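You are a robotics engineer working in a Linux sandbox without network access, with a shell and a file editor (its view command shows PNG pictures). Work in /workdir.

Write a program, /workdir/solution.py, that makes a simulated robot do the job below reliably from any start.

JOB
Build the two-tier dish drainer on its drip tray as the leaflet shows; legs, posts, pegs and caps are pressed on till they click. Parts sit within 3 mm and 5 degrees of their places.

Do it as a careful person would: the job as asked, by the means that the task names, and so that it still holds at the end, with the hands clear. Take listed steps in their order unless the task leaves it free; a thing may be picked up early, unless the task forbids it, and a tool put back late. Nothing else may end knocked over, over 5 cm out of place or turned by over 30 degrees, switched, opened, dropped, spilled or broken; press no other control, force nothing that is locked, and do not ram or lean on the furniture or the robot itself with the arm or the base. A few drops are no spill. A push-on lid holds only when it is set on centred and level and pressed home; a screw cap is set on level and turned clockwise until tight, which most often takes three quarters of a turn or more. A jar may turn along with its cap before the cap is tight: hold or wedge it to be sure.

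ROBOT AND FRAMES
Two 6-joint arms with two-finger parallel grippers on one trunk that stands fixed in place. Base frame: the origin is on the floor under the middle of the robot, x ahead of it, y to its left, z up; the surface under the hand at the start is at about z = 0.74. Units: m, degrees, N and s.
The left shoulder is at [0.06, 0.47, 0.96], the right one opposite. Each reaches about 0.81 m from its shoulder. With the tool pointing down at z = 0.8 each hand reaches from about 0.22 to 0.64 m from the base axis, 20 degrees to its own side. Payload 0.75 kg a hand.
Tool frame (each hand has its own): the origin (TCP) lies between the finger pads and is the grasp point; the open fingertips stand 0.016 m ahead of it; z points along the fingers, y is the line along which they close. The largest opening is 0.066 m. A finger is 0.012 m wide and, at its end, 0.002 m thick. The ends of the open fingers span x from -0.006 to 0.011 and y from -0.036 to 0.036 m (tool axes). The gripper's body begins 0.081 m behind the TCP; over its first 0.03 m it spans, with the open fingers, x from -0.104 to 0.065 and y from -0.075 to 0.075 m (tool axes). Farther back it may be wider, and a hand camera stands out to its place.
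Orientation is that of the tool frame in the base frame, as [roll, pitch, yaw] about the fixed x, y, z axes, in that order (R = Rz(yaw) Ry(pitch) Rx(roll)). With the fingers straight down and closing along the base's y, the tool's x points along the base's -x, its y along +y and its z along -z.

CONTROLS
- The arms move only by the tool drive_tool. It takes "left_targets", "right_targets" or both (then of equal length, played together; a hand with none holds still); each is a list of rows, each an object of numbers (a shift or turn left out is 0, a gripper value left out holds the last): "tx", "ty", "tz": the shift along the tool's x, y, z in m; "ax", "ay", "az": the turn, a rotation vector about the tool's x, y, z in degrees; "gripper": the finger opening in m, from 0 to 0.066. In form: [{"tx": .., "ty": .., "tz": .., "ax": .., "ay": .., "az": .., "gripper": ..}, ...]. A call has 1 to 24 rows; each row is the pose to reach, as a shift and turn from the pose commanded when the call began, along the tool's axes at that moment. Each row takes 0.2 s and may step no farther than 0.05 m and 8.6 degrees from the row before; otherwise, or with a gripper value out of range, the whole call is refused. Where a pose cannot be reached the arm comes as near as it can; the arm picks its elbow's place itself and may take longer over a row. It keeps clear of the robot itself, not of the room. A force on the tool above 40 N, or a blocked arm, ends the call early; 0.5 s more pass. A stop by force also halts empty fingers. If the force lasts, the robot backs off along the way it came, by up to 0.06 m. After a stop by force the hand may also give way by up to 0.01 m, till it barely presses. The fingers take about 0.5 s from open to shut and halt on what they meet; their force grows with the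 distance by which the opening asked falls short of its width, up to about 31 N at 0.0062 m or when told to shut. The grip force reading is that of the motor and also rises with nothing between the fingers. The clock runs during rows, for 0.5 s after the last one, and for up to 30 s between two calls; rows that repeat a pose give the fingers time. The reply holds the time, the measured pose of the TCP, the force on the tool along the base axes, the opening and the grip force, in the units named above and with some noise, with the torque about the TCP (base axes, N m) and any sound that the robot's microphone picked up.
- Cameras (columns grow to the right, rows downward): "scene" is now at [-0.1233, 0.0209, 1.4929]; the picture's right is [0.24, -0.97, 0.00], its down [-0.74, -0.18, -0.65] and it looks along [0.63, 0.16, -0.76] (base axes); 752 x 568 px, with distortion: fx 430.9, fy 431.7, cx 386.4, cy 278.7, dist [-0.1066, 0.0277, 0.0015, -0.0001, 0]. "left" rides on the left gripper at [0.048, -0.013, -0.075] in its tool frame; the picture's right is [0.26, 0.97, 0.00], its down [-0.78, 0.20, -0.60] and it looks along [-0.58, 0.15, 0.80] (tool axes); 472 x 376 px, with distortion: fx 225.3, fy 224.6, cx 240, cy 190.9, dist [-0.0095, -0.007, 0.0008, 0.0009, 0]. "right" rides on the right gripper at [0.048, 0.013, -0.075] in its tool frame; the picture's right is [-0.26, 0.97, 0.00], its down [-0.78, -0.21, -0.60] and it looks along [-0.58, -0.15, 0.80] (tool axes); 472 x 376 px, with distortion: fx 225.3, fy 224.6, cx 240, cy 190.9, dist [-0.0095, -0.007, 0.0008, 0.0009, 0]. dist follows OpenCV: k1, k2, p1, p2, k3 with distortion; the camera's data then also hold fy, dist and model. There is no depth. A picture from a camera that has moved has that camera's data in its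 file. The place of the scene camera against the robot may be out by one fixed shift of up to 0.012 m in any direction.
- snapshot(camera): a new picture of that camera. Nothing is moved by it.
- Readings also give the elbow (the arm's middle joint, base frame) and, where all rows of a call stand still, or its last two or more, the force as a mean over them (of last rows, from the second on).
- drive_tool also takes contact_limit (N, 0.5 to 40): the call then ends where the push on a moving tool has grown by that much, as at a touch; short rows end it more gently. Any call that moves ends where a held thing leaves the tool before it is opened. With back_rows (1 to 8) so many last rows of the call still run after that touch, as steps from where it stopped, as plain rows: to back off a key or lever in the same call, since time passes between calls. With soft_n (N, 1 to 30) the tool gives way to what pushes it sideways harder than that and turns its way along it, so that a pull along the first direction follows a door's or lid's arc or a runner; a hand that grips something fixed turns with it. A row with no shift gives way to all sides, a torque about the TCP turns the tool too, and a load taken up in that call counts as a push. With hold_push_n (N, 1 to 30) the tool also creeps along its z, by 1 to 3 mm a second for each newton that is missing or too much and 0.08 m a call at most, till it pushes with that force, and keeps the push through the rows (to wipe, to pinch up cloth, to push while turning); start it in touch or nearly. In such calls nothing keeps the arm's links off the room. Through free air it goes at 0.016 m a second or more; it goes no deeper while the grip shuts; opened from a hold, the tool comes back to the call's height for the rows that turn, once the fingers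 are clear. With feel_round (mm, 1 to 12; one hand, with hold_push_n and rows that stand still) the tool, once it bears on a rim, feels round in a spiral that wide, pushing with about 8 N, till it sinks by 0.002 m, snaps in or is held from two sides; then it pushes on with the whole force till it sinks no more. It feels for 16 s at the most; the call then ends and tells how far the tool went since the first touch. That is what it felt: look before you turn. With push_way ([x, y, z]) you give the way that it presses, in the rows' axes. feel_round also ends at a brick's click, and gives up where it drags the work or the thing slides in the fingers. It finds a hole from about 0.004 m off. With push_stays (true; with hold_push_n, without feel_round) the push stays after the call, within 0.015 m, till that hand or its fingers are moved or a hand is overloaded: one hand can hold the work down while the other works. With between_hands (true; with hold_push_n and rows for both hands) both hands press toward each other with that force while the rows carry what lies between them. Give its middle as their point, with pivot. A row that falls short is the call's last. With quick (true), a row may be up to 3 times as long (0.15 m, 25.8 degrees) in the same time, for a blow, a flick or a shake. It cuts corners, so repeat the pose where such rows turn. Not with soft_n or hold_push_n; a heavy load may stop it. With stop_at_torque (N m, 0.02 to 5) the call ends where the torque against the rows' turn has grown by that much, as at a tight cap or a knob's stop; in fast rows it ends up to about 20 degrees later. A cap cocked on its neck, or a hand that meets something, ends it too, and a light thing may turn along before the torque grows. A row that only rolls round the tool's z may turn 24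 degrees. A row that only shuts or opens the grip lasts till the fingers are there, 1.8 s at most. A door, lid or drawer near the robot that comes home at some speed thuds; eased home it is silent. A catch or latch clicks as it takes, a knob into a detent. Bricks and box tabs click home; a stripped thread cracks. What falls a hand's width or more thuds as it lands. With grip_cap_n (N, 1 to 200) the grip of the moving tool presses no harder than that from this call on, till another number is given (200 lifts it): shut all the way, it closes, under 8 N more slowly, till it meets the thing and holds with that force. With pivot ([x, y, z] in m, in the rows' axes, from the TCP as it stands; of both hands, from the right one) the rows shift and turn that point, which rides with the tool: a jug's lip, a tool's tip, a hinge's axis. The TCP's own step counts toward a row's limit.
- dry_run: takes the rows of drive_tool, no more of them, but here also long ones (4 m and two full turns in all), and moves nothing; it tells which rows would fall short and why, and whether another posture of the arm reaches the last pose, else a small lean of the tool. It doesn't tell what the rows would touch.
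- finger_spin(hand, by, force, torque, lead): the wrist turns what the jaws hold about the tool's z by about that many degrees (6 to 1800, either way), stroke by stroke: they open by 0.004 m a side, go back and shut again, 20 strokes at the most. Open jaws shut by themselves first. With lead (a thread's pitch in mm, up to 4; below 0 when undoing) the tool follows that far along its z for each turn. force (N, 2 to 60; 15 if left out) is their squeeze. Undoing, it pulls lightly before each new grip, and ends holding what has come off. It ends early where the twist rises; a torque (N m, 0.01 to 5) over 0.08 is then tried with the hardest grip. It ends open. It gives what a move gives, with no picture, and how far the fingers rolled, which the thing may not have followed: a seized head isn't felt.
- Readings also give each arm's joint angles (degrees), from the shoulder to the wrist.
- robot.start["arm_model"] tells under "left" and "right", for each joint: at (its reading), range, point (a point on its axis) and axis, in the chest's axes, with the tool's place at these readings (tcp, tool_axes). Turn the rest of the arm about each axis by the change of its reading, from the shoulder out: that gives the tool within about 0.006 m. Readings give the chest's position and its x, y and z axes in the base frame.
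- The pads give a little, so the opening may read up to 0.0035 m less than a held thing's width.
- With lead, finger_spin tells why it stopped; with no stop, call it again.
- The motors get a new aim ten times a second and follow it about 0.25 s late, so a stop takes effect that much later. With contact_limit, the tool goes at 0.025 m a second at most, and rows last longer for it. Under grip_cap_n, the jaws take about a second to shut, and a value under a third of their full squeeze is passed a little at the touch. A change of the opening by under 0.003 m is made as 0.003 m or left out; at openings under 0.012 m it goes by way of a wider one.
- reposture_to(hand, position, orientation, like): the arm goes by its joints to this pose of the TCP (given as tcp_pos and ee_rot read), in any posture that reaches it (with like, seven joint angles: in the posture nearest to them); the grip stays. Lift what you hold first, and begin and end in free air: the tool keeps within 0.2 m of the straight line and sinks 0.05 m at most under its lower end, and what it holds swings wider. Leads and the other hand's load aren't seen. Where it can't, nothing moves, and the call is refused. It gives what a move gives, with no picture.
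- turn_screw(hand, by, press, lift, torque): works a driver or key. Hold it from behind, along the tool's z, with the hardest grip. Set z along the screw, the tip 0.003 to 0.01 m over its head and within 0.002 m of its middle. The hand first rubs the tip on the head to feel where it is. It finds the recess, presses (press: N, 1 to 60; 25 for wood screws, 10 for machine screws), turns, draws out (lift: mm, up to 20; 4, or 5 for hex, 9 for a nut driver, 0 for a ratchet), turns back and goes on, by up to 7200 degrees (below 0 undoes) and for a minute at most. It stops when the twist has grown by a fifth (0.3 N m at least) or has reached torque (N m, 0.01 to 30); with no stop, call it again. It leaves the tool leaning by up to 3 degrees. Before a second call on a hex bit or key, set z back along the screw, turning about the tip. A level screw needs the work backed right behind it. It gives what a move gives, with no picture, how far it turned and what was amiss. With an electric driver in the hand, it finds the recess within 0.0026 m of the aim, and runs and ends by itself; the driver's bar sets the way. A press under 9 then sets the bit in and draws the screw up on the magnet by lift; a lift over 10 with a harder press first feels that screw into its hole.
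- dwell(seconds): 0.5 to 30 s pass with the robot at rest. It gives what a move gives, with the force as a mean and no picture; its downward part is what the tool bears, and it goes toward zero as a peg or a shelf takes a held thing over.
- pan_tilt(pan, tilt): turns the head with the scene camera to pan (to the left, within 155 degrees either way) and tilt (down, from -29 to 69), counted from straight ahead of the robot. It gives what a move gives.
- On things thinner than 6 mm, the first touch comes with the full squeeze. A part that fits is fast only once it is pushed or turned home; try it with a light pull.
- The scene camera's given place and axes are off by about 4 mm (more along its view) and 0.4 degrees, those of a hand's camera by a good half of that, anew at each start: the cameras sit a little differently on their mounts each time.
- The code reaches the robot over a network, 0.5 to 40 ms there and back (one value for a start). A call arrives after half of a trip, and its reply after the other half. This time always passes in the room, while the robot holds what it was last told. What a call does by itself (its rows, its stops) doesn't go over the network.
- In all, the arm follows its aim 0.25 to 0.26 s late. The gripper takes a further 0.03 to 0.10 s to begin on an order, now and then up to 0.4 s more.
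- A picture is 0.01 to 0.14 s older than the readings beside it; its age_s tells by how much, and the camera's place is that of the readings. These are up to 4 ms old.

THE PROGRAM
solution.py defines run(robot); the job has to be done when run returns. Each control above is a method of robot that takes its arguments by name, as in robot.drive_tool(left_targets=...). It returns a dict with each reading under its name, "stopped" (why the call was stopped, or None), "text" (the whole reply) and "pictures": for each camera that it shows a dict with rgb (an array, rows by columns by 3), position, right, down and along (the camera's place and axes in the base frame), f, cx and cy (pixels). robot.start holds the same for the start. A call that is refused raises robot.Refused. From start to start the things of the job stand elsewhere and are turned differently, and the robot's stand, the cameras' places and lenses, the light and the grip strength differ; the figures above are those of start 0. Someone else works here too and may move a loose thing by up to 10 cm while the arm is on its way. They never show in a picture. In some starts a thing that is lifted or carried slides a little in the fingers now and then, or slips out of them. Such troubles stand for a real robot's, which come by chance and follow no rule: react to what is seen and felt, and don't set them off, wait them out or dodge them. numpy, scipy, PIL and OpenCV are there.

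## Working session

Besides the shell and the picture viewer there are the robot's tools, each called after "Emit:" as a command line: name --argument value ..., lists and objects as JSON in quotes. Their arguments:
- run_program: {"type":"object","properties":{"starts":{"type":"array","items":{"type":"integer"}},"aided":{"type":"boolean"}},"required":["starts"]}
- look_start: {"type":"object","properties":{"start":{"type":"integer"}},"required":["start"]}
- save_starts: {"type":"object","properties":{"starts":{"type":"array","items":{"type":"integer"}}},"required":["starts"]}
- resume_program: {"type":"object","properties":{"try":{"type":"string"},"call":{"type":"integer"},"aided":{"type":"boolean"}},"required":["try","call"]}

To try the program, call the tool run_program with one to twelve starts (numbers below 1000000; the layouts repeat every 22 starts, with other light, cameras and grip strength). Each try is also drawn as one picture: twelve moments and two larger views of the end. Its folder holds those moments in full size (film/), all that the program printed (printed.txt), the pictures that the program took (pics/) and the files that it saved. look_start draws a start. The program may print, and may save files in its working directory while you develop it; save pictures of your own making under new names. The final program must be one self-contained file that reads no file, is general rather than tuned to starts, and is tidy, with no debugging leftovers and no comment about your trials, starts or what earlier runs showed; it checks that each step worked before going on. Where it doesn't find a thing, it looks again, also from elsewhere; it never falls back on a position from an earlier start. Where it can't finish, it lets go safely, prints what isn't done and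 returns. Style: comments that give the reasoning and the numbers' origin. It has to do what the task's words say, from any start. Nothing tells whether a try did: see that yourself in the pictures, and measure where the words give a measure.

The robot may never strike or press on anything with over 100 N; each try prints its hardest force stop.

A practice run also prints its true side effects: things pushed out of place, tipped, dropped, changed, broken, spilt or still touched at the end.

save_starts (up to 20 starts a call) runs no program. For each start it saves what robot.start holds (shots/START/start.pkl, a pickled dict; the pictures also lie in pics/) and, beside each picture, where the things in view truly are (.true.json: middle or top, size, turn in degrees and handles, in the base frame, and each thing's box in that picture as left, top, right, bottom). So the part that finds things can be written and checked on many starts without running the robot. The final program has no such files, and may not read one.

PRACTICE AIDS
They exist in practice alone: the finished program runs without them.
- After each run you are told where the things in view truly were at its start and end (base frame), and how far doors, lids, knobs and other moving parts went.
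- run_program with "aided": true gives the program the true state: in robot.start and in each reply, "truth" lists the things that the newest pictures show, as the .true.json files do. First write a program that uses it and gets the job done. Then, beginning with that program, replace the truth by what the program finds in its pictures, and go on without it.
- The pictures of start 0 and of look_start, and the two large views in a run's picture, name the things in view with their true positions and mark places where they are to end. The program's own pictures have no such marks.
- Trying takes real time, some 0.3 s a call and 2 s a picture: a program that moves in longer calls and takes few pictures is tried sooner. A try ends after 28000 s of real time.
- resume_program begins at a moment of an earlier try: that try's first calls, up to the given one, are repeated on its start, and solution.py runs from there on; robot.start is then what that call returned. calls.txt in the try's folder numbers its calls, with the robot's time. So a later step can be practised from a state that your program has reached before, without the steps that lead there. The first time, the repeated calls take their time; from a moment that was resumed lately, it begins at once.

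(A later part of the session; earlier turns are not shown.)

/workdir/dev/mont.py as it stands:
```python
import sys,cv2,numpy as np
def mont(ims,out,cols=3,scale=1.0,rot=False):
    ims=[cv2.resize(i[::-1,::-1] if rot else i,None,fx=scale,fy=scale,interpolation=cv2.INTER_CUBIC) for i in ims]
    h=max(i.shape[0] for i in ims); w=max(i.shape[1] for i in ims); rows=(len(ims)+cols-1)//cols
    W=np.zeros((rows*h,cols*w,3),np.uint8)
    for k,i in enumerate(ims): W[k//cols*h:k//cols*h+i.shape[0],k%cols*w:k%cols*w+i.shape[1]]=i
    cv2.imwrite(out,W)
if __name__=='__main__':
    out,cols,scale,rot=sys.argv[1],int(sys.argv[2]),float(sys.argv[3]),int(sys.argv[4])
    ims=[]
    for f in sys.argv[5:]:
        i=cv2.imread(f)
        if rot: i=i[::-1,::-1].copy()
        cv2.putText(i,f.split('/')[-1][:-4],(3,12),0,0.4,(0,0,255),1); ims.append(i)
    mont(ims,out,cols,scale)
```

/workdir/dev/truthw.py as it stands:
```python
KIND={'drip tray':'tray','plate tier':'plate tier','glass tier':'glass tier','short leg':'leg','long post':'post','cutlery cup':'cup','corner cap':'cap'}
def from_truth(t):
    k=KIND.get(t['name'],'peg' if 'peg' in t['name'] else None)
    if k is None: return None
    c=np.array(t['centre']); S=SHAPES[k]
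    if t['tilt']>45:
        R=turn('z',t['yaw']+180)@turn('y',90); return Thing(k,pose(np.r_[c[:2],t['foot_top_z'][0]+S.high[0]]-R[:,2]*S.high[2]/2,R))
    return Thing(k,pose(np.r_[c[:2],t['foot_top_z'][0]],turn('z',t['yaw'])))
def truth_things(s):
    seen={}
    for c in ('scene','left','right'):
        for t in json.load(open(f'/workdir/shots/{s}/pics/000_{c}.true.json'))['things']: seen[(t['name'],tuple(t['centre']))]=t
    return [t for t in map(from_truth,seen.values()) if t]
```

```bash
cd /workdir; cat src/g_grasps.py src/i_plans.py src/k_job.py
```

```text
# ---------------------------------------------------------------- grasps

PAD = np.array([4.7, 0, 10]) * MM   # the middle of a fingertip's pad, in the tool's frame
CLEAR = 8 * MM                      # the fingers open this much wider than what they take
HOVER = 0.035                       # grasps and seats are approached from this far above


class Grasps:
    """The ways to hold one kind of part, from rows (point, yaw, lean, how far out on the pads, width, cost).

    poses[k, v]: the tool in the part's frame. The variants v of a grasp k are the same thing
    to the part, by its symmetry, so one may be used to pick it and another to put it down.
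    """

    def __init__(self, kind, rows, spins):
        points, yaws, leans, outs, widths, costs = (np.array(column, float) for column in zip(*rows))
        # A positive lean lowers the side of the hand that the camera is on.
        poses = pose(points * MM, turn("z", yaws) @ turn("y", -leans) @ DOWN) @ pose(-PAD - outs[:, None] * MM * UP)
        clear = np.array([SHAPES[kind].distance(apply(T, hand_points(width * MM + CLEAR, False)[0])).min() > 0.5 * MM
                          for T, width in zip(poses, widths)])
        self.spins = pose(R=turn("z", spins))
        self.poses = self.spins @ poses[clear, None]
        self.widths, self.costs, self.firm = widths[clear] * MM, costs[clear], outs[clear] == 0
        self.leans, self.points = leans[clear], points[clear]


def round_grasps(kind, heights, width):
    """Across the axis at these heights (mm), from any side and at any lean.

    Held by the very tips, a part can be had from a little farther off and nearer the table.
    """
    leans = [0, 12, 24, 32, 38, 42, 45, 48, 52, 58, 66, 78, 90]
    leans += [180 - lean for lean in leans[5:-1]]
    return Grasps(kind, [((0, 0, height), 0, side * lean, out, width, 0.3 * i + (min(lean, 90) / 60) ** 2 + 0.4 * out)
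                         for i, height in enumerate(heights) for lean in leans for side in {1, -1 if lean else 1}
                         for out in ((0, 3.5) if side > 0 or lean > 60 else (0,))], np.arange(0, 360, 10))


def tier_grasps(kind):
    """Pinching a wall, rib or stud, with any lean in its plane; the nearer the middle, the better."""
    holds = [((WALL_X, 0, 18), 90, 3.2), ((0, WALL_Y, 18), 0, 3.2)]
    if kind == "plate tier":
        holds += [((x, 0, 15), 90, 2.9) for x in (0, 22, 44, 66, 88)]
    else:
        holds += [((0, 0, 15.5), yaw, 8.8) for yaw in range(0, 180, 20)] + [((PEG_PITCH, 0, 15.5), 90, 8.8)]
    return Grasps(kind, [(point, yaw + flip, lean, 0, width, length(np.array(point[:2])) / 30 + (lean / 50) ** 2)
                         for point, yaw, width in holds for flip in (0, 180)
                         for lean in (-36, -24, -12, 0, 12, 24, 32, 40, 46, 54)], np.array([0, 180]))


GRASPS = {kind: round_grasps(kind, heights, width) for kind, heights, width in (
    ("leg", [19], 20.7), ("post", [75, 50], 20.7), ("peg", [30], 19.5), ("cap", [10.5], 24.1), ("cup", [72, 45], 54.4))}
GRASPS.update({kind: tier_grasps(kind) for kind in ("plate tier", "glass tier")})


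def over_table(tools, openings):
    """How much more room the hand has over the table than it needs."""
    up, room = tools[:, 2, :3], []
    for corners, apart in ((np.vstack(FINGER), openings / 2), (np.vstack(BODY), 0)):
        lowest = up[:, ::2] @ corners[:, ::2].T - np.abs(up[:, 1:2] * corners[:, 1]) - needed(corners)
        room.append(lowest.min(1) - np.abs(up[:, 1]) * apart)
    return np.minimum(*room) + tools[:, 2, 3] - TABLE


def rate(arm, world, tools, widths, pressing=False):
    """The cost of closing or opening the fingers at these tool poses; infinite where it cannot be done.

    Without a world, only the table and the arm's reach count.
    """
    openings = np.broadcast_to(np.minimum(widths + CLEAR, WIDE), len(tools))
    costs, least = np.full(len(tools), np.inf), 12 * over_table(tools, openings)   # the table's height is well known
    chosen = np.nonzero(least > 0)[0]
    q = arm.joints(shifted(tools[chosen], np.array([0, 0.4, 1.1])[:, None, None] * HOVER * UP))
    room = arm.room(q).min(0)
    if pressing:   # the shoulder's aim must be able to go on beyond the seat
        room = np.minimum(room, JOINT_HIGH[1] - 3 - q[0, :, 1] + arm.errors[1])
    chosen, q, room = chosen[room > 0], q[:, room > 0], room[room > 0]
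    least = np.minimum(least[chosen], 0.02)
    for opening, postures in itertools.product(np.unique(openings), q if world else ()):
        left = (least > 0) & (openings[chosen] == opening)
        if left.any():
            least[left] = np.minimum(least[left], world.slack(arm, postures[left], opening, table=False))
    costs[chosen] = np.where(least > 0, 4 / (room + 1) + 6 * MM / (np.abs(least) + 1.5 * MM), np.inf)
    return costs


def options(arm, world, kind, T, pressing=False):
    """Costs [grasp, variant] of holding a part of this kind that is at pose T."""
    grasps = GRASPS[kind]
    shape = grasps.poses.shape[:2]
    if length(T[:2, 3] - arm.origin[:2]) > 0.76 + SHAPES[kind].high.max():
        return np.full(shape, np.inf)
    costs = rate(arm, world, (T @ grasps.poses).reshape(-1, 4, 4), np.repeat(grasps.widths, shape[1]), pressing)
    return np.where(grasps.firm[:, None] | (not pressing), costs.reshape(shape), np.inf)
# ---------------------------------------------------------------- planning

def seats(points, z):
    return [pose(np.array([x, y, z]) * MM) for x, y in points]


RACK = CORNERS + (RACK_X, 0)
LOWER_Z = STUD_SEAT + LEG_RISE
UPPER_Z = LOWER_Z + TIER_RISE + POST_RISE
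# The leaflet's steps 2 to 8, each with its seats in the tray's frame.
STEPS = {
    "leg": seats(RACK, STUD_SEAT), "plate tier": seats([(RACK_X, 0)], LOWER_Z), "cup": seats([(RING_X, 0)], TRAY_FLOOR),
    "post": seats(RACK, LOWER_Z + TIER_RISE), "glass tier": seats([(RACK_X, 0)], UPPER_Z),
    "peg": seats([(RACK_X + k * PEG_PITCH, 0) for k in (-1, 0, 1)], UPPER_Z + PEG_SEAT),
    "cap": seats(RACK, UPPER_Z + TIER_RISE),
}
PRESSED = ("leg", "post", "peg", "cap")
ENTRY = 12.6 * MM   # spigots, and the cup's ring, rise this far over their seats
AWKWARD = 5.0   # a grasp that costs this much has a millimetre or a few degrees to spare
REGRASP = 6.0   # what it costs to put a part down and take it anew, against about 3 for a fair grasp


def holds(arms, world, kind, T, pressing=False):
    """The cost of each hold (an arm with a grasp) on a part at T."""
    return np.concatenate([options(arm, world, kind, T, pressing).min(1) for arm in arms])


def free_places(world, kind):
    """[(cost, pose)] for resting a part on the open table; the more room round it, the cheaper."""
    ways = np.concatenate(attitudes(kind, 30 if is_round(kind) else 15)[:1 if kind in ("cap", "cup") else 2])
    pitch, least = (0.05, 0.025) if is_round(kind) else (0.03, 0.01)
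    spots = grid(np.arange(0.28, 0.65, pitch), np.arange(-0.6, 0.61, pitch), [0])
    places = []
    for R in ways:
        T = shifted(at_rest(kind, R), spots)
        points = apply(T, SKINS[kind][::1 if is_round(kind) else 3])
        flat = points.reshape(-1, 3)
        room = (world.distance(flat) * world.clutter.over_wood(flat)).reshape(points.shape[:2]).min(1)
        # A standing post falls over easily.
        places += [(0.04 / r + 3 * (kind == "post" and R[2, 2] > 0.9), P) for r, P in zip(room, T) if r > least]
    return places


class Transfer:
    """Finds the ways to bring a loose thing somewhere else, if need be by way of places on the table."""

    def __init__(self, arms, world, thing):
        self.arms, self.world, self.thing, self.grasps = arms, world.without(thing), thing, GRASPS[thing.kind]
        self.first = holds(arms, self.world, thing.kind, thing.pose) + np.tile(self.grasps.costs, len(arms))

    def hold(self, h):
        return self.arms[h // len(self.grasps.costs)], h % len(self.grasps.costs)

    def aside(self, future, first=None):
        """One move to a place where the thing is easy to take again in the `future` world, or None."""
        kind, first = self.thing.kind, self.first if first is None else first
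        own = np.tile(self.grasps.costs, len(self.arms))
        both = self.world.plus(t for t in future.without(self.thing).things if t not in self.world.things)
        rated = []
        for cost, T in free_places(both, kind) if np.isfinite(first.min()) else ():
            rough = holds(self.arms, None, kind, T)
            rated.append((cost + length(T[:2, 3] - self.thing.pose[:2, 3]) + (first + rough).min() + (own + rough).min(), T))
        for _, T in sorted(rated, key=lambda r: r[0])[:12]:
            costs = first + holds(self.arms, self.world, kind, T)
            if np.isfinite(costs.min()) and (own + holds(self.arms, both, kind, T)).min() < AWKWARD - 1:
                return [(*self.hold(np.argmin(costs)), T)]
        return None

    def way(self, last):
        """(cost, [(arm, grasp, place)]) to end in a hold with the costs `last`; place None is the goal."""
        kind, count = self.thing.kind, len(self.first)
        if not np.isfinite(self.first.min() + last.min()):
            return np.inf, None
        if (self.first + last).min() < self.first.min() + last.min() + REGRASP:
            return (self.first + last).min(), [(*self.hold(np.argmin(self.first + last)), None)]
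        places = free_places(self.world, kind)
        rough = np.array([holds(self.arms, None, kind, T) for _, T in places]).reshape(-1, count)
        near = np.array([cost + length(T[:2, 3] - self.thing.pose[:2, 3]) for cost, T in places])
        # Nodes: start, goal, the holds as first taken, the holds as taken again, the places.
        first, again, rest = np.s_[2:2 + count], np.s_[2 + count:2 + 2 * count], np.s_[2 + 2 * count:]
        costs = np.full((2 + 2 * count + len(places),) * 2, np.inf)
        costs[0, first], costs[first, 1], costs[again, 1] = self.first, last, last
        costs[first, rest] = costs[again, rest] = rough.T + near + REGRASP
        costs[rest, again] = rough + np.tile(self.grasps.costs, len(self.arms))

        def check(i, j):
            if min(i, j) < 2:
                return costs[i, j]
            h, n = (min(i, j) - 2) % count, max(i, j) - 2 - 2 * count
            arm, k = self.hold(h)
            tools = places[n][1] @ self.grasps.poses[k]
            return costs[i, j] - rough[n, h] + rate(arm, self.world, tools, self.grasps.widths[k]).min()

        nodes, cost = cheapest(costs, check)
        if nodes is None:
            return np.inf, None
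        return cost, [(*self.hold((h - 2) % count), None if n == 1 else places[n - 2 - 2 * count][1])
                      for h, n in zip(nodes[1::2], nodes[2::2])]
# ---------------------------------------------------------------- the job

class Job(Hands):
    """Goes through the leaflet's steps, and decides what is moved where."""

    def open_seats(self, kind):
        return [seat for seat in STEPS[kind] if not any(part.pose is seat for part in self.built)]

    def world_at(self, kind):
        """The world as it will be when the step with this kind of part begins."""
        earlier = list(STEPS)[:list(STEPS).index(kind)]
        coming = [Thing(k, self.calibration.tray @ seat) for k in earlier for seat in self.open_seats(k)]
        return World([t for t in self.loose if t.kind not in earlier] + self.drainer + coming, self.clutter)

    def choose(self, kind):
        """(thing, moves, seat) for the next part of this kind, or None."""
        world, tray = self.world, self.calibration.tray
        # The far seats come first: the hands would have to reach them over the near parts.
        seats = sorted(self.open_seats(kind), key=lambda seat: -(tray @ seat)[0, 3])
        transfers = [Transfer(self.arms, world, thing) for thing in self.loose if thing.kind == kind]
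        lasts = [holds(self.arms, world, kind, tray @ seat, kind in PRESSED) for seat in seats]
        costs = np.array([[min((t.first + last).min(), t.first.min() + last.min() + 2 * REGRASP, 1e3)
                           for t in transfers] for last in lasts]).reshape(len(seats), -1)
        pairs = list(zip(*linear_sum_assignment(costs)))
        for i, j in pairs + [pair for pair in np.ndindex(costs.shape) if pair not in pairs]:
            _, moves = transfers[j].way(lasts[i])
            if moves:
                return transfers[j].thing, moves, seats[i]
        return None

    def fetch_early(self, kind):
        """(thing, moves, None) for a later part that this step would shut in behind the drainer, or None."""
        later = list(STEPS)[list(STEPS).index(kind) + 1:]
        for thing in [t for t in self.loose if t.kind in later]:
            future = self.world_at(thing.kind)
            if Transfer(self.arms, future, thing).first.min() < AWKWARD:
                continue
            moves = Transfer(self.arms, self.world, thing).aside(future)
            if moves:
                return thing, moves, None
        return None

    def next_move(self, kind):
        plan = None
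        if kind not in self.prepared:
            plan = self.fetch_early(kind)
            if plan is None:
                self.prepared.add(kind)
        plan = plan or self.choose(kind)
        if plan is None:
            raise Trouble(f"no {kind} can be brought to its seat")
        return plan

    def advance(self, kind):
        """Makes one move toward the step with this kind of part."""
        self.take_stock(Search(self.scene(0)))
        thing, moves, seat = self.next_move(kind)
        arm, k, place = moves[0]
        self.take(arm, thing, k)
        if place is None:
            self.fit_on(arm, seat)
        else:
            self.put_down(arm, place)

    def prepare(self):
        self.survey()
        if min(arm.views for arm in self.arms) < VIEWS:
            for arm in self.arms:
                self.calibrate(arm)
            self.loose = []   # with the scene camera calibrated too, everything is found better
            self.survey()

    def recover(self):
        for arm in self.arms:
            if arm.aim is None:
                arm.reset_aim()
            if arm.load is not None:
                raise SystemExit

    def work(self):
        self.prepared = set()
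        for _ in range(6):
            try:
                self.recover()
                self.prepare()
                for kind in STEPS:
                    while self.open_seats(kind):
                        self.advance(kind)
                for arm in self.arms:
                    self.park(arm)
                return
            except Trouble as trouble:
                print(trouble)
```

```bash
cd /workdir; cat src/j_hands.py dev/harness.py dev/lib.py
```

```text
# ---------------------------------------------------------------- looking and moving

class Eyes:
    """Keeps the calibration and the things' places up to date, and moves the arms among them."""

    def __init__(self, robot):
        self.robot, self.pan = robot, None
        self.arms = [Arm(robot, "left"), Arm(robot, "right")]
        self.calibration = Calibration(self.arms)
        self.loose, self.clutter = [], None
        self.doubted = []   # what a closer look did not bear out
        self.built = []     # these count from the tray

    @property
    def drainer(self):
        return [Thing(part.kind, self.calibration.tray @ part.pose) for part in self.built]

    @property
    def world(self):
        return World(self.loose + self.drainer, self.clutter)

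    def missing(self, kind):
        return len(STEPS[kind]) - sum(t.kind == kind for t in self.loose + self.built)

    def travel(self, arm, goal, opening=None):
        """Takes the arm to these joints; the less room there is, the slower."""
        for other in self.arms:
            if other is not arm:
                self.park(other)
        self.drive(arm, goal, opening)

    def drive(self, arm, goal, opening=None):
        width = arm.opening if opening is None else max(opening, arm.opening)
        for spare, pace in ((0.022, 1.0), (0.010, 0.5), (0.003, 0.25)):
            way = route(arm, self.world, arm.q, goal, width, spare)
            if way is not None:
                # The arm runs 0.25 s late and would cut corners, so it halts at each.
                return arm.follow(np.repeat(way, 2, 0)[:-1], opening, pace * (1 if arm.load is None else 0.7))
        raise Trouble(f"there is no way for the {arm.name} arm")

    def park(self, arm):
        """Out to the arm's own side, clear of the other arm and of the scene camera's view."""
        goal = arm.joints(pose((0.2, 0.66 * arm.side, 1.05), turn("z", 55 * arm.side) @ DOWN))
        if np.abs(arm.q - goal).max() > 8:
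            self.drive(arm, goal)

    # ---- the drainer

    def fit_drainer(self, view, camera, play, in_the_way):
        """Fits what is built so far to a picture; a fit that agrees with the calibration refines it."""
        expected, _, spread = self.calibration.expect(camera, play)
        fit = view.fit([(part.shape, part.pose) for part in self.built], expected, 2.25 * spread,
                       blockers(view, in_the_way))
        # Right fits find 0.6 to 0.8 of the edges, wrong ones 0.2.
        fit.good = fit.share > 0.45 and fit.count > 60 and self.calibration.surprise(camera, play, fit) < 45
        if fit.good:
            self.calibration.surprise(camera, play, fit, update=True)
            view.pose = camera()
        return fit

    def see_drainer(self, arm, view):
        """The tray's pose as this hand sees it just now, or None."""
        held = [] if arm.load is None else [Thing(arm.load.kind, arm.tool @ arm.load.pose)]
        fit = self.fit_drainer(view, lambda: arm.camera, self.calibration.play(arm.tool), self.loose + held)
        return view.pose @ fit.pose if fit.good else None

    def calibrate(self, arm):
        """Looks at the tray from those postures that tell most about the arm's errors."""
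        cal, random, count = self.calibration, np.random.default_rng(arm.looks), 1500
        outward = heading(cal.tray[:3, 3] - arm.origin)
        R = (turn("z", outward + random.uniform(-75, 75, count)) @ turn("y", random.uniform(-55, 5, count))
             @ DOWN @ turn("z", random.uniform(-140, 140, count)))
        # The camera aims at the tray with the part of its picture that lies beside the fingers.
        targets = apply(cal.tray, random.uniform(-1, 1, (count, 3)) * (0.08, 0.03, 0))
        sight = arm.eye[:3, 3] + random.uniform(0.19, 0.36, (count, 1)) * unit((-0.35, 0.1 * arm.side, 1))
        q = arm.joints(pose(targets - (R @ sight[..., None])[..., 0], R))
        q = q[arm.room(q) > 8]
        q = q[(self.world.slack(arm, q, WIDE, coarse=True) > 0.02) & (arm.tool_at(q)[:, 2, 3] > TABLE + 0.1)][:120]
        slopes = [cal.slope(lambda: inv(arm.tool_at(r + arm.errors[:6]) @ arm.eye) @ cal.tray)[1] for r in q]
        plays = [cal.play(T) for T in arm.tool_at(q)]
        failed, left = 0, list(range(len(q)))
        while arm.views < VIEWS:
            if failed == 2 or not left:
                raise Trouble(f"the {arm.name} camera does not find the tray")
            gains = np.array([np.linalg.slogdet(np.eye(6) + np.linalg.solve(plays[i], slopes[i] @ cal.spread @ slopes[i].T))[1]
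                              for i in left])
            # Until one picture has been fitted the hand may be centimetres off, so it stays high.
            merit = gains - np.abs(q[left] - arm.q).max(1) / 200 if arm.views else arm.tool_at(q[left])[:, 2, 3]
            self.travel(arm, q[left.pop(np.argmax(merit))], WIDE)
            good = self.see_drainer(arm, arm.look()) is not None
            arm.views, failed = arm.views + good, 0 if good else failed + 1

    # ---- the table

    def scene(self, pan):
        """(picture of the scene camera with the arms masked, the fit of the drainer in it)."""
        if pan != self.pan:
            self.robot.pan_tilt(pan=pan, tilt=52)   # at this tilt it sees both edges of the table
            self.pan = pan
        view = View(self.robot.snapshot(camera="scene")["pictures"]["scene"])
        given, cal = view.pose, self.calibration
        view.pose = cal.scene_camera(given)
        for arm in self.arms:
            for hull in arm.hulls():
                view.cover(apply(inv(view.pose), hull))

        def fitted():
            return self.fit_drainer(view, lambda: cal.scene_camera(given), spread_of(0.7 * MM, 0.15), self.loose)

        fit = fitted() if self.built else None
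        if fit is None or not fit.good and fit.count > 200:
            tray = self.find_tray(view)
            if tray is not None:
                self.built = self.built or [Thing("tray", np.eye(4))]
                cal.place[:] = *tray[:2, 3], heading(tray[:3, 0])
                cal.loosen_tray(0.01, 2)
                fitted()
        return view

    def find_tray(self, view):
        """The tray's pose: bare by its colour, built upon by a wide search round where it stood."""
        if len(self.built) < 6:
            found = Search(view).find("tray", 1, [])
            return found[0].pose if found else None
        fit = view.fit([(part.shape, part.pose) for part in self.built], inv(view.pose) @ self.calibration.tray,
                       spread_of((0.04, 0.04, 0.001), (0.2, 0.2, 8)), tries=30)
        return view.pose @ fit.pose if fit.share > 0.5 else None

    def take_stock(self, search, supports=()):
        """Strikes out the loose things that a picture shows to be gone, and looks for all that are missing."""
        self.loose = [t for t in self.loose if not search.misses(t, self.world.without(t).things)]
        for kind, support in itertools.product(STEPS, [None, *supports]):
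            known = self.loose + self.drainer
            if self.missing(kind) and (support is None or is_round(kind)):
                self.loose += search.find(kind, self.missing(kind), known, self.doubted,
                                          None if support is None else known[len(self.loose) + support])

    def survey(self):
        """Looks the table over with the arms out of the way, turning the head if something is missing."""
        for arm in self.arms:
            self.park(arm)
        for pan in (0, 25, -25):
            search = Search(self.scene(pan))
            if self.built:
                self.take_stock(search)
                if len(self.built) == 1 and (pan == 0 or self.clutter is None):
                    self.clutter = Clutter(search, self.loose + self.drainer)
                if not any(map(self.missing, STEPS)):
                    break
        if not self.built:
            raise Trouble("the tray is not to be seen")

    # ---- close looks

    def see_loose(self, arm, thing):
        """Finds a loose thing near where it is thought to be."""
        search = Search(arm.look())
        # A post may stand on its board or beside it.
        share, seen = search.refit(thing, self.world.without(thing).things, 5, 8, 4 if thing.kind == "post" else 0.8)
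        if share < 0.4 or search.misses(seen, []):
            self.loose.remove(thing)
            self.doubted.append(thing)
            raise Trouble(f"the {thing.kind} is not where it was")
        thing.pose = seen.pose

    def see_load(self, arm, view):
        """Finds the held part; between flat pads it is far surer across them than along them."""
        load, fits = arm.load, []
        for slip in (1, 4):
            spread = about(load.pose, PAD, (2 * slip, 0.7, 2 * slip), (1.2 * slip ** 0.5, 3 * slip, 1.2 * slip ** 0.5))
            fits.append(view.fit([(load.shape, np.eye(4))], inv(arm.eye) @ load.pose, spread))
            if fits[0].share > 0.6:
                break
        fit = max(fits, key=lambda f: f.share + 0.05 * (f is fits[0]))
        if fit.share < 0.35:
            raise Trouble(f"the {load.kind} is not seen in the fingers")
        load.pose = arm.eye @ fit.pose


class Hands(Eyes):
    """Takes parts, puts them down and fits them."""

    def best_tool(self, arm, world, tools, width, pressing=False):
        costs = rate(arm, world, tools, width, pressing)
        costs += np.nan_to_num(np.abs(arm.joints(tools) - arm.q).max(1)) / 400
        if not np.isfinite(costs.min()):
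            raise Trouble(f"the {arm.name} hand has no room")
        return tools[np.argmin(costs)]

    def clear_of(self, arm, tool, thing):
        """The tool raised until the fingertips are well above the thing, as far as the arm allows."""
        top = apply(thing.pose, thing.shape.corners)[:, 2].max()
        raised = shifted(tool, np.linspace(max(top + 0.03 - tool[2, 3], HOVER), HOVER, 5)[:, None] * UP)
        return raised[np.argmax(arm.room(arm.joints(raised)) > 0)]

    def close_on(self, arm, thing, tools, width):
        """Looks at a thing from above, and closes the fingers at the best of `tools()`."""
        for look in range(3):
            tool = self.best_tool(arm, self.world.without(thing), tools(), width)
            above = self.clear_of(arm, tool, thing)
            off = to_six(inv(above) @ arm.tool)
            if look and length(off[:3]) < 8 * MM and length(off[3:]) < 6 * DEG:
                break
            self.travel(arm, arm.joints(above), min(width + CLEAR, WIDE))
            self.see_loose(arm, thing)
        arm.settle(shifted(above, -0.008 * UP), 1.2 * MM)
        arm.slide(tool)
        arm.settle(tool, 1.2 * MM)
        arm.grip(0)
        return tool

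    def take(self, arm, thing, k):
        grasps = GRASPS[thing.kind]
        width = grasps.widths[k]
        tool = self.close_on(arm, thing, lambda: thing.pose @ grasps.poses[k], width)
        if not width - 6 * MM < arm.opening < width + 4 * MM:
            self.let_go(arm, thing, width)
            raise Trouble(f"the fingers did not close on the {thing.kind} as they should")
        # The jaws have squared and centred the part; along them it lies as it lay.
        point = apply(tool, PAD)
        off = (apply(inv(arm.tool), point) - PAD) * (1, 0, 1)
        arm.load = Thing(thing.kind, shifted(inv(tool) @ thing.pose, off))
        self.loose.remove(thing)
        arm.slide(shifted(arm.tool, HOVER * UP))
        self.see_load(arm, arm.look())

    def let_go(self, arm, thing, width):
        arm.load = None
        arm.grip(min(width + CLEAR, WIDE))
        arm.slide(self.clear_of(arm, arm.tool, thing))

    def bring_over(self, arm, T, pressing=False):
        """Carries the load to above pose T; returns the tool's pose for the load at T."""
        grasps = GRASPS[arm.load.kind]
        tool = self.best_tool(arm, self.world, T @ grasps.spins @ inv(arm.load.pose), arm.opening + 1 * MM, pressing)
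        self.travel(arm, arm.joints(shifted(tool, HOVER * UP)))
        return tool

    def aligned(self, arm, T, near):
        """The tool's pose, nearest to `near`, that has the load at T."""
        load = arm.load.pose
        if is_round(arm.load.kind):
            R = swing(near[:3, :3] @ load[:3, 2], T[:3, 2]) @ near[:3, :3]
            return pose(T[:3, 3] - R @ load[:3, 3], R)
        return min(T @ GRASPS[arm.load.kind].spins @ inv(load), key=lambda tool: length(to_six(inv(near) @ tool)[3:]))

    def put_down(self, arm, T):
        """Rests the load on the table."""
        tool = self.bring_over(arm, T)
        self.see_load(arm, arm.look())
        tool = self.aligned(arm, T, tool)
        arm.slide(shifted(tool, 5 * MM * UP))
        arm.settle(shifted(tool, 3 * MM * UP), 1.5 * MM)
        arm.slide(tool, pace=0.12, push=-1.5 * UP)
        self.loose.append(Thing(arm.load.kind, shifted(T, (arm.tool[:3, 3] - tool[:3, 3]) * (1, 1, 0))))
        self.let_go(arm, self.loose[-1], arm.opening + 1 * MM)

    def line_up(self, arm, seat):
        """Holds the load just over its spigots or ring; returns the seat's pose and the tool's for it."""
        tool = self.bring_over(arm, self.calibration.tray @ seat, arm.load.kind in PRESSED)
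        for height in (ENTRY + 4 * MM, ENTRY + 1 * MM):
            view = arm.look()
            self.see_load(arm, view)
            tray = self.see_drainer(arm, view)
            if tray is None:
                raise Trouble("the drainer is not where it was")
            tool = self.aligned(arm, tray @ seat, tool)
            socket = apply(inv(tool), (tray @ seat)[:3, 3])
            if height > ENTRY + 2 * MM:
                arm.slide(shifted(tool, height * UP))
            arm.settle(shifted(tool, height * UP), point=socket)
        return tray @ seat, tool

    def press(self, arm, T, tool):
        """Feeds the load in and pushes harder and harder; true if it clicks or, unpressed, gets home."""
        pressed, arm.clicked = arm.load.kind in PRESSED, False
        arm.slide(shifted(tool, (ENTRY - 4 * MM) * UP), pace=0.12)
        for force in (3, 6, 9, 12, 16, 20, 25, 30) if pressed else (1, 2, 3, 4, 6, 8):
            height = (arm.tool @ arm.load.pose)[2, 3] - T[2, 3]
            if arm.clicked if pressed else height < 0.5 * MM:
                break
            # Aimed only a little ahead, the hand is not pulled sideways by the part.
            arm.follow([arm.joints(shifted(tool, max(height - 4 * MM, 0) * UP))], pace=0.15, push=-force * UP)
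        arm.follow([arm.q], push=0 * UP)
        return arm.clicked if pressed else (arm.tool @ arm.load.pose)[2, 3] - T[2, 3] < 3 * MM

    def fit_on(self, arm, seat):
        """Sets the load on its seat, presses it home and checks how it sits."""
        kind = arm.load.kind
        for _ in range(3):
            T, tool = self.line_up(arm, seat)
            if self.press(arm, T, tool):
                break
            arm.slide(shifted(tool, HOVER * UP), pace=0.12)
        else:
            raise Trouble(f"the {kind} does not go home")
        self.built.append(Thing(kind, seat))
        self.calibration.loosen_tray(0.4 * MM, 0.1)   # the tray may have given way a little
        self.let_go(arm, Thing(kind, T), arm.opening + 1 * MM)
        self.check_seat(arm)

    def check_seat(self, arm):
        """Measures the last part against the drainer; one that sits badly counts as loose again."""
        view, part = arm.look(), self.built.pop()
        thing = Thing(part.kind, self.calibration.tray @ part.pose)
        fit = view.fit([(part.shape, np.eye(4))], inv(view.pose) @ thing.pose, spread_of((1.5 * MM, 1.5 * MM, 5 * MM), 2),
                       blockers(view, self.drainer))
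        off = inv(thing.pose) @ view.pose @ fit.pose
        self.built.append(part)
        self.last_off = off
# dev only: logging around the real program
import glob,pickle,sys,time,json,traceback
for _f in sorted(glob.glob('/workdir/src/*.py')): exec(compile(open(_f).read(),_f,'exec'))
exec(open('/workdir/dev/truthw.py').read())
np.set_printoptions(suppress=True,linewidth=200,precision=1); np.seterr(all='ignore')
LOG=open('log.txt','w'); FITS=[]
class Spy:
    def __init__(s,robot): s.r=robot; s.start=robot.start; s.Refused=robot.Refused; s.n=0; s.t=0; s.truth=robot.start.get('truth'); s.pic=None
    def __getattr__(s,name):
        f=getattr(s.r,name)
        def call(**k):
            r=f(**k); s.n+=1; s.t=r.get('time',s.t); s.last=r
            if r.get('pictures'): s.pic=list(r['pictures'].values())[0]; s.truth=r.get('truth')
            extra=[l for l in r['text'].split('\n') if "joints allow" not in l and not any(l.startswith(p) for p in("left_",'right_','time','chest','head'))]
            if name!='snapshot' and (r['stopped'] or len(extra)>0): log('   [%s] %s | %s'%(name,r['stopped'],' / '.join(extra)[:300]))
            return r
        return call
SPY=None
def log(*a):
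    print('%3d %6.1f'%(SPY.n,SPY.t) if SPY else '',*a,file=LOG); LOG.flush()
def six(T): return to_six(T)/np.repeat([MM,DEG],3)
_fit=View.fit
def fit(self,parts,expected,spread,blockers=(),tries=8):
    t=time.process_time(); f=_fit(self,parts,expected,spread,blockers,tries); names={id(v):k for k,v in SHAPES.items()}
    pk=[(names.get(id(s)),T) for s,T in parts]; bk=[(names.get(id(s)),T) for s,T in blockers]
    im=cv2.resize(self.rgb[...,::-1],None,fx=2,fy=2,interpolation=cv2.INTER_CUBIC)
    try:
        for u in self.project(apply(f.pose,self.visible(f.pose,parts,blockers,2.5)[:,:3])):
            x,y=np.round((u+.5)*2-.5).astype(int); im[y:y+1,x:x+1]=(0,0,255)
    except Exception as e: pass
    n=len(FITS); FITS.append(n); cv2.putText(im,'%d %s %.2f'%(n,pk[-1][0],f.share),(4,18),0,.6,(0,255,0),2); cv2.imwrite('fit%03d.jpg'%n,im,[cv2.IMWRITE_JPEG_QUALITY,92])
    pickle.dump(dict(pic=SPY.pic,pose=self.pose,free=self.free,parts=pk,blockers=bk,expected=expected,spread=spread,fit=f.pose),open('fit%03d.pkl'%n,'wb'))
    log('  fit',n,pk[-1][0],'share %.2f n %d'%(f.share,f.count),'off',six(inv(expected)@f.pose),'%.1fs'%(time.process_time()-t))
    return f
View.fit=fit
_follow=Arm.follow; MOVES=[]
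def follow(self,waypoints,opening=None,pace=1.0,push=None):
    b=(self.name,self.reading.copy(),self.aim.copy(),np.array(waypoints)-self.errors[:6],push,self.load.kind if self.load else None,SPY.t)
    try: _follow(self,waypoints,opening,pace,push)
    finally: MOVES.append(b+(self.reading.copy(),None if self.aim is None else self.aim.copy(),self.force.copy(),SPY.t)); len(MOVES)%10==0 and pickle.dump(MOVES,open('moves.pkl','wb'))
Arm.follow=follow
def spy(robot):
    global SPY
    SPY=Spy(robot); return SPY

_print=print
def print(*a,**k):
    if 'file' in k: return _print(*a,**k)
    log('PRINT',*a); _print('%.0f'%SPY.t,*a)
def wrapm(cls,name,before=None,after=None):
    f=getattr(cls,name)
    def g(self,*a,**k):
        if before: before(self,*a,**k)
        t=time.process_time(); r=f(self,*a,**k)
        if after: after(self,r,time.process_time()-t,*a,**k)
        return r
    setattr(cls,name,g)
def true_near(thing):
    th=[t for t in (SPY.truth or []) if from_truth(t) and from_truth(t).kind==thing.kind]
    if not th: return None
    t=min(th,key=lambda t:length(np.array(t['centre'])-thing.middle)); return ((np.array(t['centre'])-thing.middle)*1e3,'tilt',t['tilt'],t['size'] if thing.kind=='peg' else '')
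wrapm(Job,'next_move',after=lambda s,r,dt,kind:log('===== PLAN %.0fs'%dt,kind,r[0].kind,r[0].middle*1e3,'axis',r[0].pose[:3,2],[(a.name,k,GRASPS[r[0].kind].leans[k],GRASPS[r[0].kind].points[k].tolist(),bool(GRASPS[r[0].kind].firm[k]),None if T is None else (np.round(T[:3,3]*1e3).tolist(),np.round(T[:3,2],1).tolist())) for a,k,T in r[1]],None if r[2] is None else r[2][:3,3]*1e3))
wrapm(Eyes,'see_loose',after=lambda s,r,dt,a,t:log(' loose',t.middle*1e3,'truth-',true_near(t)))
wrapm(Eyes,'see_load',after=lambda s,r,dt,a,v:log(' load open %.1f'%(a.opening*1e3),'F %.0f'%a.reply[a.name+'_finger_force'],'truth-',true_near(Thing(a.load.kind,a.tool@a.load.pose))))
wrapm(Eyes,'calibrate',after=lambda s,r,dt,a:log('errors',a.errors[:6],a.errors[6:9]*1e3,a.errors[9:12]/DEG,a.errors[12:]*1e3))
wrapm(Eyes,'take_stock',after=lambda s,r,dt,*a:log('stock %.0fs'%dt,{k:s.missing(k) for k in STEPS if s.missing(k)}))
wrapm(Hands,'close_on',after=lambda s,r,dt,a,*x:log(' closed %.1f'%(a.opening*1e3),'off',six(inv(r)@a.tool),'q',a.q))
wrapm(Hands,'check_seat',after=lambda s,r,dt,a:log(' SEAT',s.built[-1].kind,six(s.last_off),'truth-',true_near(s.drainer[-1])))
PRESS=[None]
wrapm(Hands,'press',before=lambda s,a,T,tool:(PRESS.__setitem__(0,T),state(a,'start'),log('  q',a.q)),after=lambda s,r,dt,*a:(PRESS.__setitem__(0,None),log(' pressed',r)))
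def state(a,what):
    off=inv(PRESS[0])@a.tool@a.load.pose; log('  ',what,'at',off[:3,3]*1e3,'axis',off[:2,2]/DEG,'F',a.force,'open %.1f'%(a.opening*1e3))
wrapm(Arm,'follow',after=lambda a,r,dt,w,opening=None,pace=1,push=None:PRESS[0] is not None and state(a,'push %s'%(None if push is None else -push[2])))
_find=Search.find
def find(self,*a,**k):
    View.fit=_fit
    try: return _find(self,*a,**k)
    finally: View.fit=fit
Search.find=find
def run(robot):
    J=Job(spy(robot))
    try: J.work()
    except BaseException: log(traceback.format_exc()); print('CRASH',traceback.format_exc()[-300:])
    print('built',len(J.built)-1,'of 18, cpu %.0f'%time.process_time())
import glob,pickle,json,sys,time
for _f in sorted(glob.glob('/workdir/src/*.py')): exec(compile(open(_f).read(),_f,'exec'))
from mont import mont
np.set_printoptions(suppress=True,linewidth=170,precision=2)
def draw(v,T,parts,im=None,col=(0,0,255),s=2,blockers=()):
    if im is None: im=cv2.resize(v.rgb[...,::-1],None,fx=s,fy=s,interpolation=cv2.INTER_CUBIC)
    P=v.visible(T,parts,blockers,2.5)[:,:3]
    for u in v.project(apply(T,P)): 
        x,y=np.round((u+.5)*s-.5).astype(int); im[y:y+1+(s>2),x:x+1+(s>2)]=col
    return im
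```

```bash
cd /workdir; cat src/h_search.py; cat dev/t19.py
```

```text
# ---------------------------------------------------------------- finding things by colour

BOARD = 8 * MM   # the posts come standing on a board this thick
STANDING = ("post", "cap", "cup")   # how the parts come; legs and pegs come lying
FLOORS = {"tray": TRAY_FLOOR * MM, "plate tier": 20 * MM, "glass tier": 5 * MM}   # where a fallen part lies
DIP = {"peg": 4.2, "cup": -2.4}   # degrees by which a tapered part's axis sinks when it lies


def ramp(x, zero, one):
    return np.clip((x - zero) / (one - zero), 0, 1)


def colours(view):
    """How much each pixel looks like each kind of thing (0 to 1).

    Colours count as logarithms of ratios to the wooden table's, which takes out the camera's
    cast and the light's strength. Against it, greys are at -0.15 in red and +0.2 in blue.
    """
    rgb = cv2.GaussianBlur(view.rgb.astype(np.float32), (0, 0), 0.5) + 12
    r, g, b = np.moveaxis(rgb, 2, 0)
    warm = (r > 1.05 * g) & (r < 1.35 * g) & (b < 0.88 * g) & (b > 0.6 * g) & (g > 80)
    ratio = np.log(rgb / (np.median(rgb[warm], 0) if warm.mean() > 0.02 else np.float32([198, 171, 136])))
    red, light, blue = ratio[..., 0] - ratio[..., 1], ratio[..., 1], ratio[..., 2] - ratio[..., 1]
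    teal = ramp(red + blue, -0.2, -0.5) * ramp(red, -0.1, -0.3)
    bluish = ramp(red, -0.19, -0.27) * ramp(blue, 0.17, 0.25)
    grey = ramp(blue, 0.06, 0.15) * ramp(red, -0.32, -0.22) * ramp(red, 0.15, 0.0)
    warm = ramp(np.abs(blue), 0.13, 0.08) * ramp(red, -0.12, -0.07) * ramp(red, 0.4, 0.3)
    paint = {"peg": ramp(blue, -0.15, -0.42) * ramp(red, 0.35, 0.2), "cap": teal, "post": bluish * (1 - teal),
             "leg": ramp(light, -0.15, -0.6) * np.maximum(grey, ramp(light, -0.8, -1.1)) * (1 - teal),
             "tray": grey, "glass tier": grey * ramp(light, -0.5, -0.1),
             "wood": warm * ramp(light, -1.3, -1.0),
             "green": ramp(np.abs(red + 0.4), 0.2, 0.15) * ramp(blue, 0.22, 0.17) * ramp(light, -0.8, -0.6)}
    paint["cup"], paint["plate tier"] = paint["cap"], paint["post"]
    for kind in ("plate tier", "glass tier"):   # the table shows between the slats
        paint[kind] = cv2.morphologyEx(paint[kind], cv2.MORPH_CLOSE, np.ones((7, 7), np.uint8))
    return paint


def is_round(kind):
    return not len(SHAPES[kind].boxes)


def at_rest(kind, R, floor=TABLE):
    """The pose with this orientation that stands on the floor, with its middle over the origin."""
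    shape = SHAPES[kind]
    middle = R @ (shape.low + shape.high) / 2
    return pose((-middle[0], -middle[1], floor - (shape.corners @ R[2]).min()), R)


def attitudes(kind, step=15):
    """The ways in which a part can rest, the usual one first; each with its yaws, `step` degrees apart."""
    if not is_round(kind):
        return [turn("z", np.arange(0, 180, step))]
    standing, lying = np.eye(3)[None], turn("z", np.arange(0, 360, step)) @ turn("y", 90 + DIP.get(kind, 0))
    return [standing, lying] if kind in STANDING else [lying, standing]


def reversed_of(thing):
    """The same outline, end for end."""
    R = turn("z", 180) @ thing.pose[:3, :3]
    return Thing(thing.kind, pose(thing.middle - R @ (thing.shape.low + thing.shape.high) / 2, R))


def about(thing_pose, point, shift, degrees):
    """Covariance, in a thing's own axes, of deviations (mm) along the outer axes about an outer point."""
    return spread_of(np.multiply(shift, MM), degrees, inv(thing_pose) @ pose(point))


def blockers(view, things):
    return [(t.shape, inv(view.pose) @ t.pose) for t in things
            if angle(t.middle - view.pose[:3, 3], view.pose[:3, 2]) < 75 or not is_round(t.kind)]


def silhouette(view, thing, margin=0):
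    """(window of the picture, share of each pixel in it that the thing covers); drawn three times as fine."""
    T = inv(view.pose) @ thing.pose
    pieces = [view.project(apply(T, piece)) for piece in
              (thing.shape.pieces if is_round(thing.kind) else [thing.shape.corners])]
    size = view.free.shape[::-1]
    low = np.clip(np.vstack(pieces).min(0) - margin - 1, 0, np.subtract(size, 1)).astype(int)
    high = np.clip(np.vstack(pieces).max(0) + margin + 2, low + 1, size).astype(int)
    fine = np.zeros(3 * (high - low)[::-1], np.uint8)
    for piece in pieces:
        cv2.fillConvexPoly(fine, cv2.convexHull(np.clip(3 * (piece - low) + 1, -9000, 9000).round().astype(np.int32)), 255)
    cover = cv2.resize(fine, tuple(high - low), interpolation=cv2.INTER_AREA).astype(np.float32) / 255
    return np.s_[low[1]:high[1], low[0]:high[0]], cover


def covered(view, things, margin):
    """The pixels that these things may cover."""
    mask = np.zeros(view.free.shape, np.uint8)
    for thing in things:
        if apply(inv(view.pose), thing.middle)[2] > 0.02:
            window, cover = silhouette(view, thing)
            mask[window] |= cover > 0.3
    return cv2.dilate(mask, np.ones((2 * margin + 1,) * 2, np.uint8)) > 0


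def stencil(view, thing):
    """Weights that give the mean inside a thing's outline less the mean on a band round it."""
    band = max(2, int(view.focal[0] * 6 * MM / length(thing.middle - view.pose[:3, 3])))
    window, inside = silhouette(view, thing, band + 1)
    ring = cv2.dilate(inside, np.ones((2 * band + 1,) * 2, np.uint8)) - inside
    return window, inside / max(inside.sum(), 1), ring / max(ring.sum(), 1)


class Search:
    """Looks for parts in one picture: by colour and outline first, then by their edges."""

    def __init__(self, view):
        self.view, self.paint = view, colours(view)

    def likeness(self, thing, hidden):
        """(share in sight, its colour inside less that round it, share of table round it)."""
        window, inside, ring = stencil(self.view, thing)
        seen, paint = ~hidden[window] & (self.view.free[window] > 0), self.paint[thing.kind][window]
        table = np.maximum(self.paint["wood"][window], 0.6 * self.paint["green"][window])
        inside, ring = inside * seen, ring * seen
        mean = lambda values, weights: (values * weights).sum() / (weights.sum() + 1e-3)
        return inside.sum(), mean(paint, inside) - mean(paint, ring), mean(table, ring)

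    def patches(self, kind, hidden, floor, allowed):
        """For each patch of this kind's colour and each attitude: (attitude, thing that fits it best)."""
        view, shape = self.view, SHAPES[kind]
        paint = self.paint[kind] * ~hidden * view.free
        scale = view.focal[0] / max(1.3 * (view.pose[2, 3] - floor), 0.1)   # pixels per metre, roughly
        width, reach = scale * 2 * shape.high[1], int(scale * 0.4 * (shape.high - shape.low).max()) + 3
        blurred = cv2.GaussianBlur(paint, (0, 0), width / 3)
        v, u = np.nonzero((blurred > 0.15) & (blurred == cv2.dilate(blurred, np.ones((int(width) | 1,) * 2, np.uint8))))
        # What is hidden speaks neither for nor much against a part.
        padded = cv2.copyMakeBorder(np.where(hidden | (view.free == 0), np.float32(0.3), paint), *[reach] * 4,
                                    cv2.BORDER_CONSTANT, value=0.3)

        def put(R, pixel):
            T = at_rest(kind, R, floor + BOARD * (kind == "post" and R[2, 2] > 0.9 and floor == TABLE))
            return Thing(kind, shifted(T, view.on_level(pixel, Thing(kind, T).middle[2])[0] * (1, 1, 0)))

        def matched(R, pixel):
            (rows, columns), inside, ring = stencil(view, put(R, pixel))
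            scores = cv2.matchTemplate(padded[rows.start:rows.stop + 2 * reach, columns.start:columns.stop + 2 * reach],
                                       inside - ring, cv2.TM_CCORR)
            # The outline has to keep the patch's own pixel inside, or it would jump to a neighbour.
            u, v = pixel - (columns.start, rows.start)
            keeps = np.pad(inside, reach)[v:v + 2 * reach + 1, u:u + 2 * reach + 1][::-1, ::-1] > 0
            _, score, _, where = cv2.minMaxLoc(scores, keeps.astype(np.uint8))
            return score, put(R, pixel + where - reach)

        peaks = [p for p in np.c_[u, v][np.argsort(-blurred[v, u])] if allowed(put(np.eye(3), p).middle)]
        return [(i, max((matched(R, peak) for R in yaws), key=lambda m: m[0])[1])
                for peak in peaks[:40] for i, yaws in enumerate(attitudes(kind))]

    def refit(self, thing, others, shift, yaw, rise=0.8):
        """(share of its edges found, thing) for one that may be off by so much (mm, degrees) or end for end."""
        view, hidden, fitted = self.view, covered(self.view, others, 1), []
        for way in [thing] + [reversed_of(thing)] * bool(thing.pose[2, 2] < 0.5 or thing.kind == "tray"):
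            spread = about(way.pose, way.middle, (shift, shift, rise), (0.5, 0.5, yaw))
            fit = view.fit([(way.shape, np.eye(4))], inv(view.pose) @ way.pose, spread, blockers(view, others))
            fitted.append((fit.share, Thing(way.kind, view.pose @ fit.pose)))
        return max(fitted, key=lambda f: f[0] + 2 * self.likeness(f[1], hidden)[1])

    def misses(self, thing, others):
        """Whether the thing's place is in sight and does not show it."""
        seen, colour, _ = self.likeness(thing, covered(self.view, others, 1))
        return seen > 0.6 and colour < 0.25

    def find(self, kind, count, known, doubted=(), support=None):
        """Up to `count` parts of this kind besides the known things, on the table or on a tray or tier."""
        floor = TABLE if support is None else support.pose[2, 3] + FLOORS[support.kind]
        above = [t for t in known if support is None or (t is not support and t.middle[2] > floor)]
        hidden = covered(self.view, above, 1)

        def allowed(point):
            if support is None:
                return 0.22 < point[0] < 0.93 and abs(point[1]) < 0.8
            return (np.abs(apply(inv(support.pose), point)) < support.shape.high)[:2].all()

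        def merit(thing, attitude):
            seen, colour, table = self.likeness(thing, hidden)
            # Posts and tiers may stand before anything; small things before a leaflet are its drawings.
            fits = ramp(table, 0.25, 0.6) if support is None and kind in ("leg", "cap", "peg") else 1
            doubts = sum(t.kind == kind and length(t.middle - thing.middle) < 0.012 for t in doubted)
            # From one side a standing part looks much like one that lies pointing away: the usual way wins.
            return colour * fits * ramp(seen, 0, 0.4) - 0.2 * attitude - 0.25 * doubts

        rated = [(merit(thing, i), i, thing) for i, thing in self.patches(kind, hidden, floor, allowed)]
        tried, fitted, found = [], [], []
        for score, attitude, thing in sorted(rated, key=lambda r: -r[0]):
            if score > 0.1 and len(tried) < 2 * count + 2 and all(length(thing.middle - t) > 0.008 for t in tried):
                tried.append(thing.middle)
                share, thing = self.refit(thing, above, 3 if is_round(kind) else 9, 6)
                fitted.append((merit(thing, attitude) + share, thing))
        for score, thing in sorted(fitted, key=lambda f: -f[0]):
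            if score > 0.85 and len(found) < count and self.likeness(thing, covered(self.view, found, 0))[0] > 0.6:
                found.append(thing)
                thing.score = score
        return found


class Clutter:
    """All else on the table (leaflets, towel, other kits), from one picture of the scene camera.

    The picture has no depth. Wherever it does not show the table, a column is taken to stand,
    as high as the picture allows; 0.34 m at most, which is over the leaflets' tops.
    """
    CELL, LOW, SIZE = 0.008, np.array([0.2, -0.9, TABLE]), (90, 226, 50)

    def __init__(self, search, things):
        view, paint = search.view, search.paint
        explained = covered(view, things, 2) | (view.free == 0)
        odd = (np.maximum(paint["wood"], paint["green"]) < 0.4) & ~explained
        # Blurred rims and the seam between the tables drop out; a leaflet's drawings are filled in.
        odd = ndimage.binary_closing(ndimage.binary_opening(odd, np.ones((5, 5))), np.ones((13, 13)))
        cells = self.LOW + self.CELL * np.moveaxis(np.indices(self.SIZE), 0, -1)
        u, v = np.moveaxis(view.project(apply(inv(view.pose), cells.reshape(-1, 3))), -1, 0)

        def at(picture):
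            return ndimage.map_coordinates(np.uint8(picture), [v, u], order=0).reshape(self.SIZE) > 0

        on_table = cells[..., 0, 0] > 0.26
        heights = np.cumprod(at(odd | explained), 2).sum(2) * self.CELL * at(odd)[..., 0] * on_table
        # A leaflet goes on behind a cup that hides its foot.
        heights = np.minimum(ndimage.grey_closing(heights, (1, 11)), 0.34)
        for post in things:
            if post.kind == "post":   # their board is the table's colour; it is 0.045 m wide, the posts 0.058 m apart
                heights = np.maximum(heights, BOARD * (length((cells[:, :, 0] - post.middle)[..., :2]) < 0.036))
        solid = cells[..., 2] - TABLE < 1.01 * heights[..., None]
        self.gaps = np.minimum(ndimage.distance_transform_edt(~solid) * self.CELL, FAR)
        self.bare = at((paint["wood"] > 0.4) | explained)[..., 0] & (cells[..., 0, 0] > 0.24)

    def distance(self, points):
        cells = np.maximum((points - self.LOW) / self.CELL, (-9, -9, 0)).T
        return ndimage.map_coordinates(self.gaps, cells, order=1, cval=FAR) - 1 * MM

    def over_wood(self, points):
        return ndimage.map_coordinates(np.uint8(self.bare), ((points - self.LOW) / self.CELL).T[:2], order=0) > 0
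from lib import *
np.seterr(all='ignore')
def load(l):
    d=pickle.load(open(f'../shots/{l}/start.pkl','rb'))
    class R: start=d
    J=Job(R); th,gaps,bare=pickle.load(open(f'/tmp/w{l}.pkl','rb')); C=Clutter.__new__(Clutter); C.gaps,C.bare=gaps,bare; J.clutter=C
    J.calibration.place[:]=(*th[0][1][:2,3],heading(th[0][1][:3,0])); J.loose=[Thing(k,T) for k,T in th[1:]]
    return J
def sim(J,verbose=False):
    out=[]
    for kind in STEPS:
        line=''
        for _ in range(6):
            p=J.fetch_early(kind)
            if not p: break
            t,m,_=p; line+=' <%s %s>'%(t.kind,np.round(t.middle[:2],2)); t.pose=m[-1][2]
        while J.open_seats(kind) and any(t.kind==kind for t in J.loose):
            p=J.choose(kind)
            if not p:
                line+=' FAIL'+str([(np.round(t.middle[:2],2).tolist(),float(round(Transfer(J.arms,J.world,t).first.min(),1))) for t in J.loose if t.kind==kind])+str([float(round(holds(J.arms,J.world,kind,J.calibration.tray@s,kind in PRESSED).min(),1)) for s in J.open_seats(kind)]); break
            t,m,seat=p; g=GRASPS[kind]; w=J.world.without(t); P=t.pose; worst=0
            for a,k,T in m:
                T=J.calibration.tray@seat if T is None else T
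                worst=max(worst,rate(a,w,P@g.poses[k],g.widths[k]).min(),rate(a,w,T@g.poses[k],g.widths[k]).min()); P=T
            line+=' '+'>'.join('%s%.0f'%(a.name[0],g.leans[k])+('' if is_round(kind) else str(g.points[k][:2].astype(int).tolist())) for a,k,_ in m)+('!%.0f'%worst if worst>3 else '')
            J.loose.remove(t); J.built.append(Thing(kind,seat))
        J.loose=[t for t in J.loose if t.kind!=kind]; J.built+=[Thing(kind,s) for s in J.open_seats(kind)]
        out.append(kind[:3]+line)
    return ' | '.join(out)
if __name__=='__main__':
  for l in map(int,sys.argv[1:]):
    t0=time.time(); o=sim(load(l)); print(l,'%.0fs'%(time.time()-t0),o,flush=True)
```

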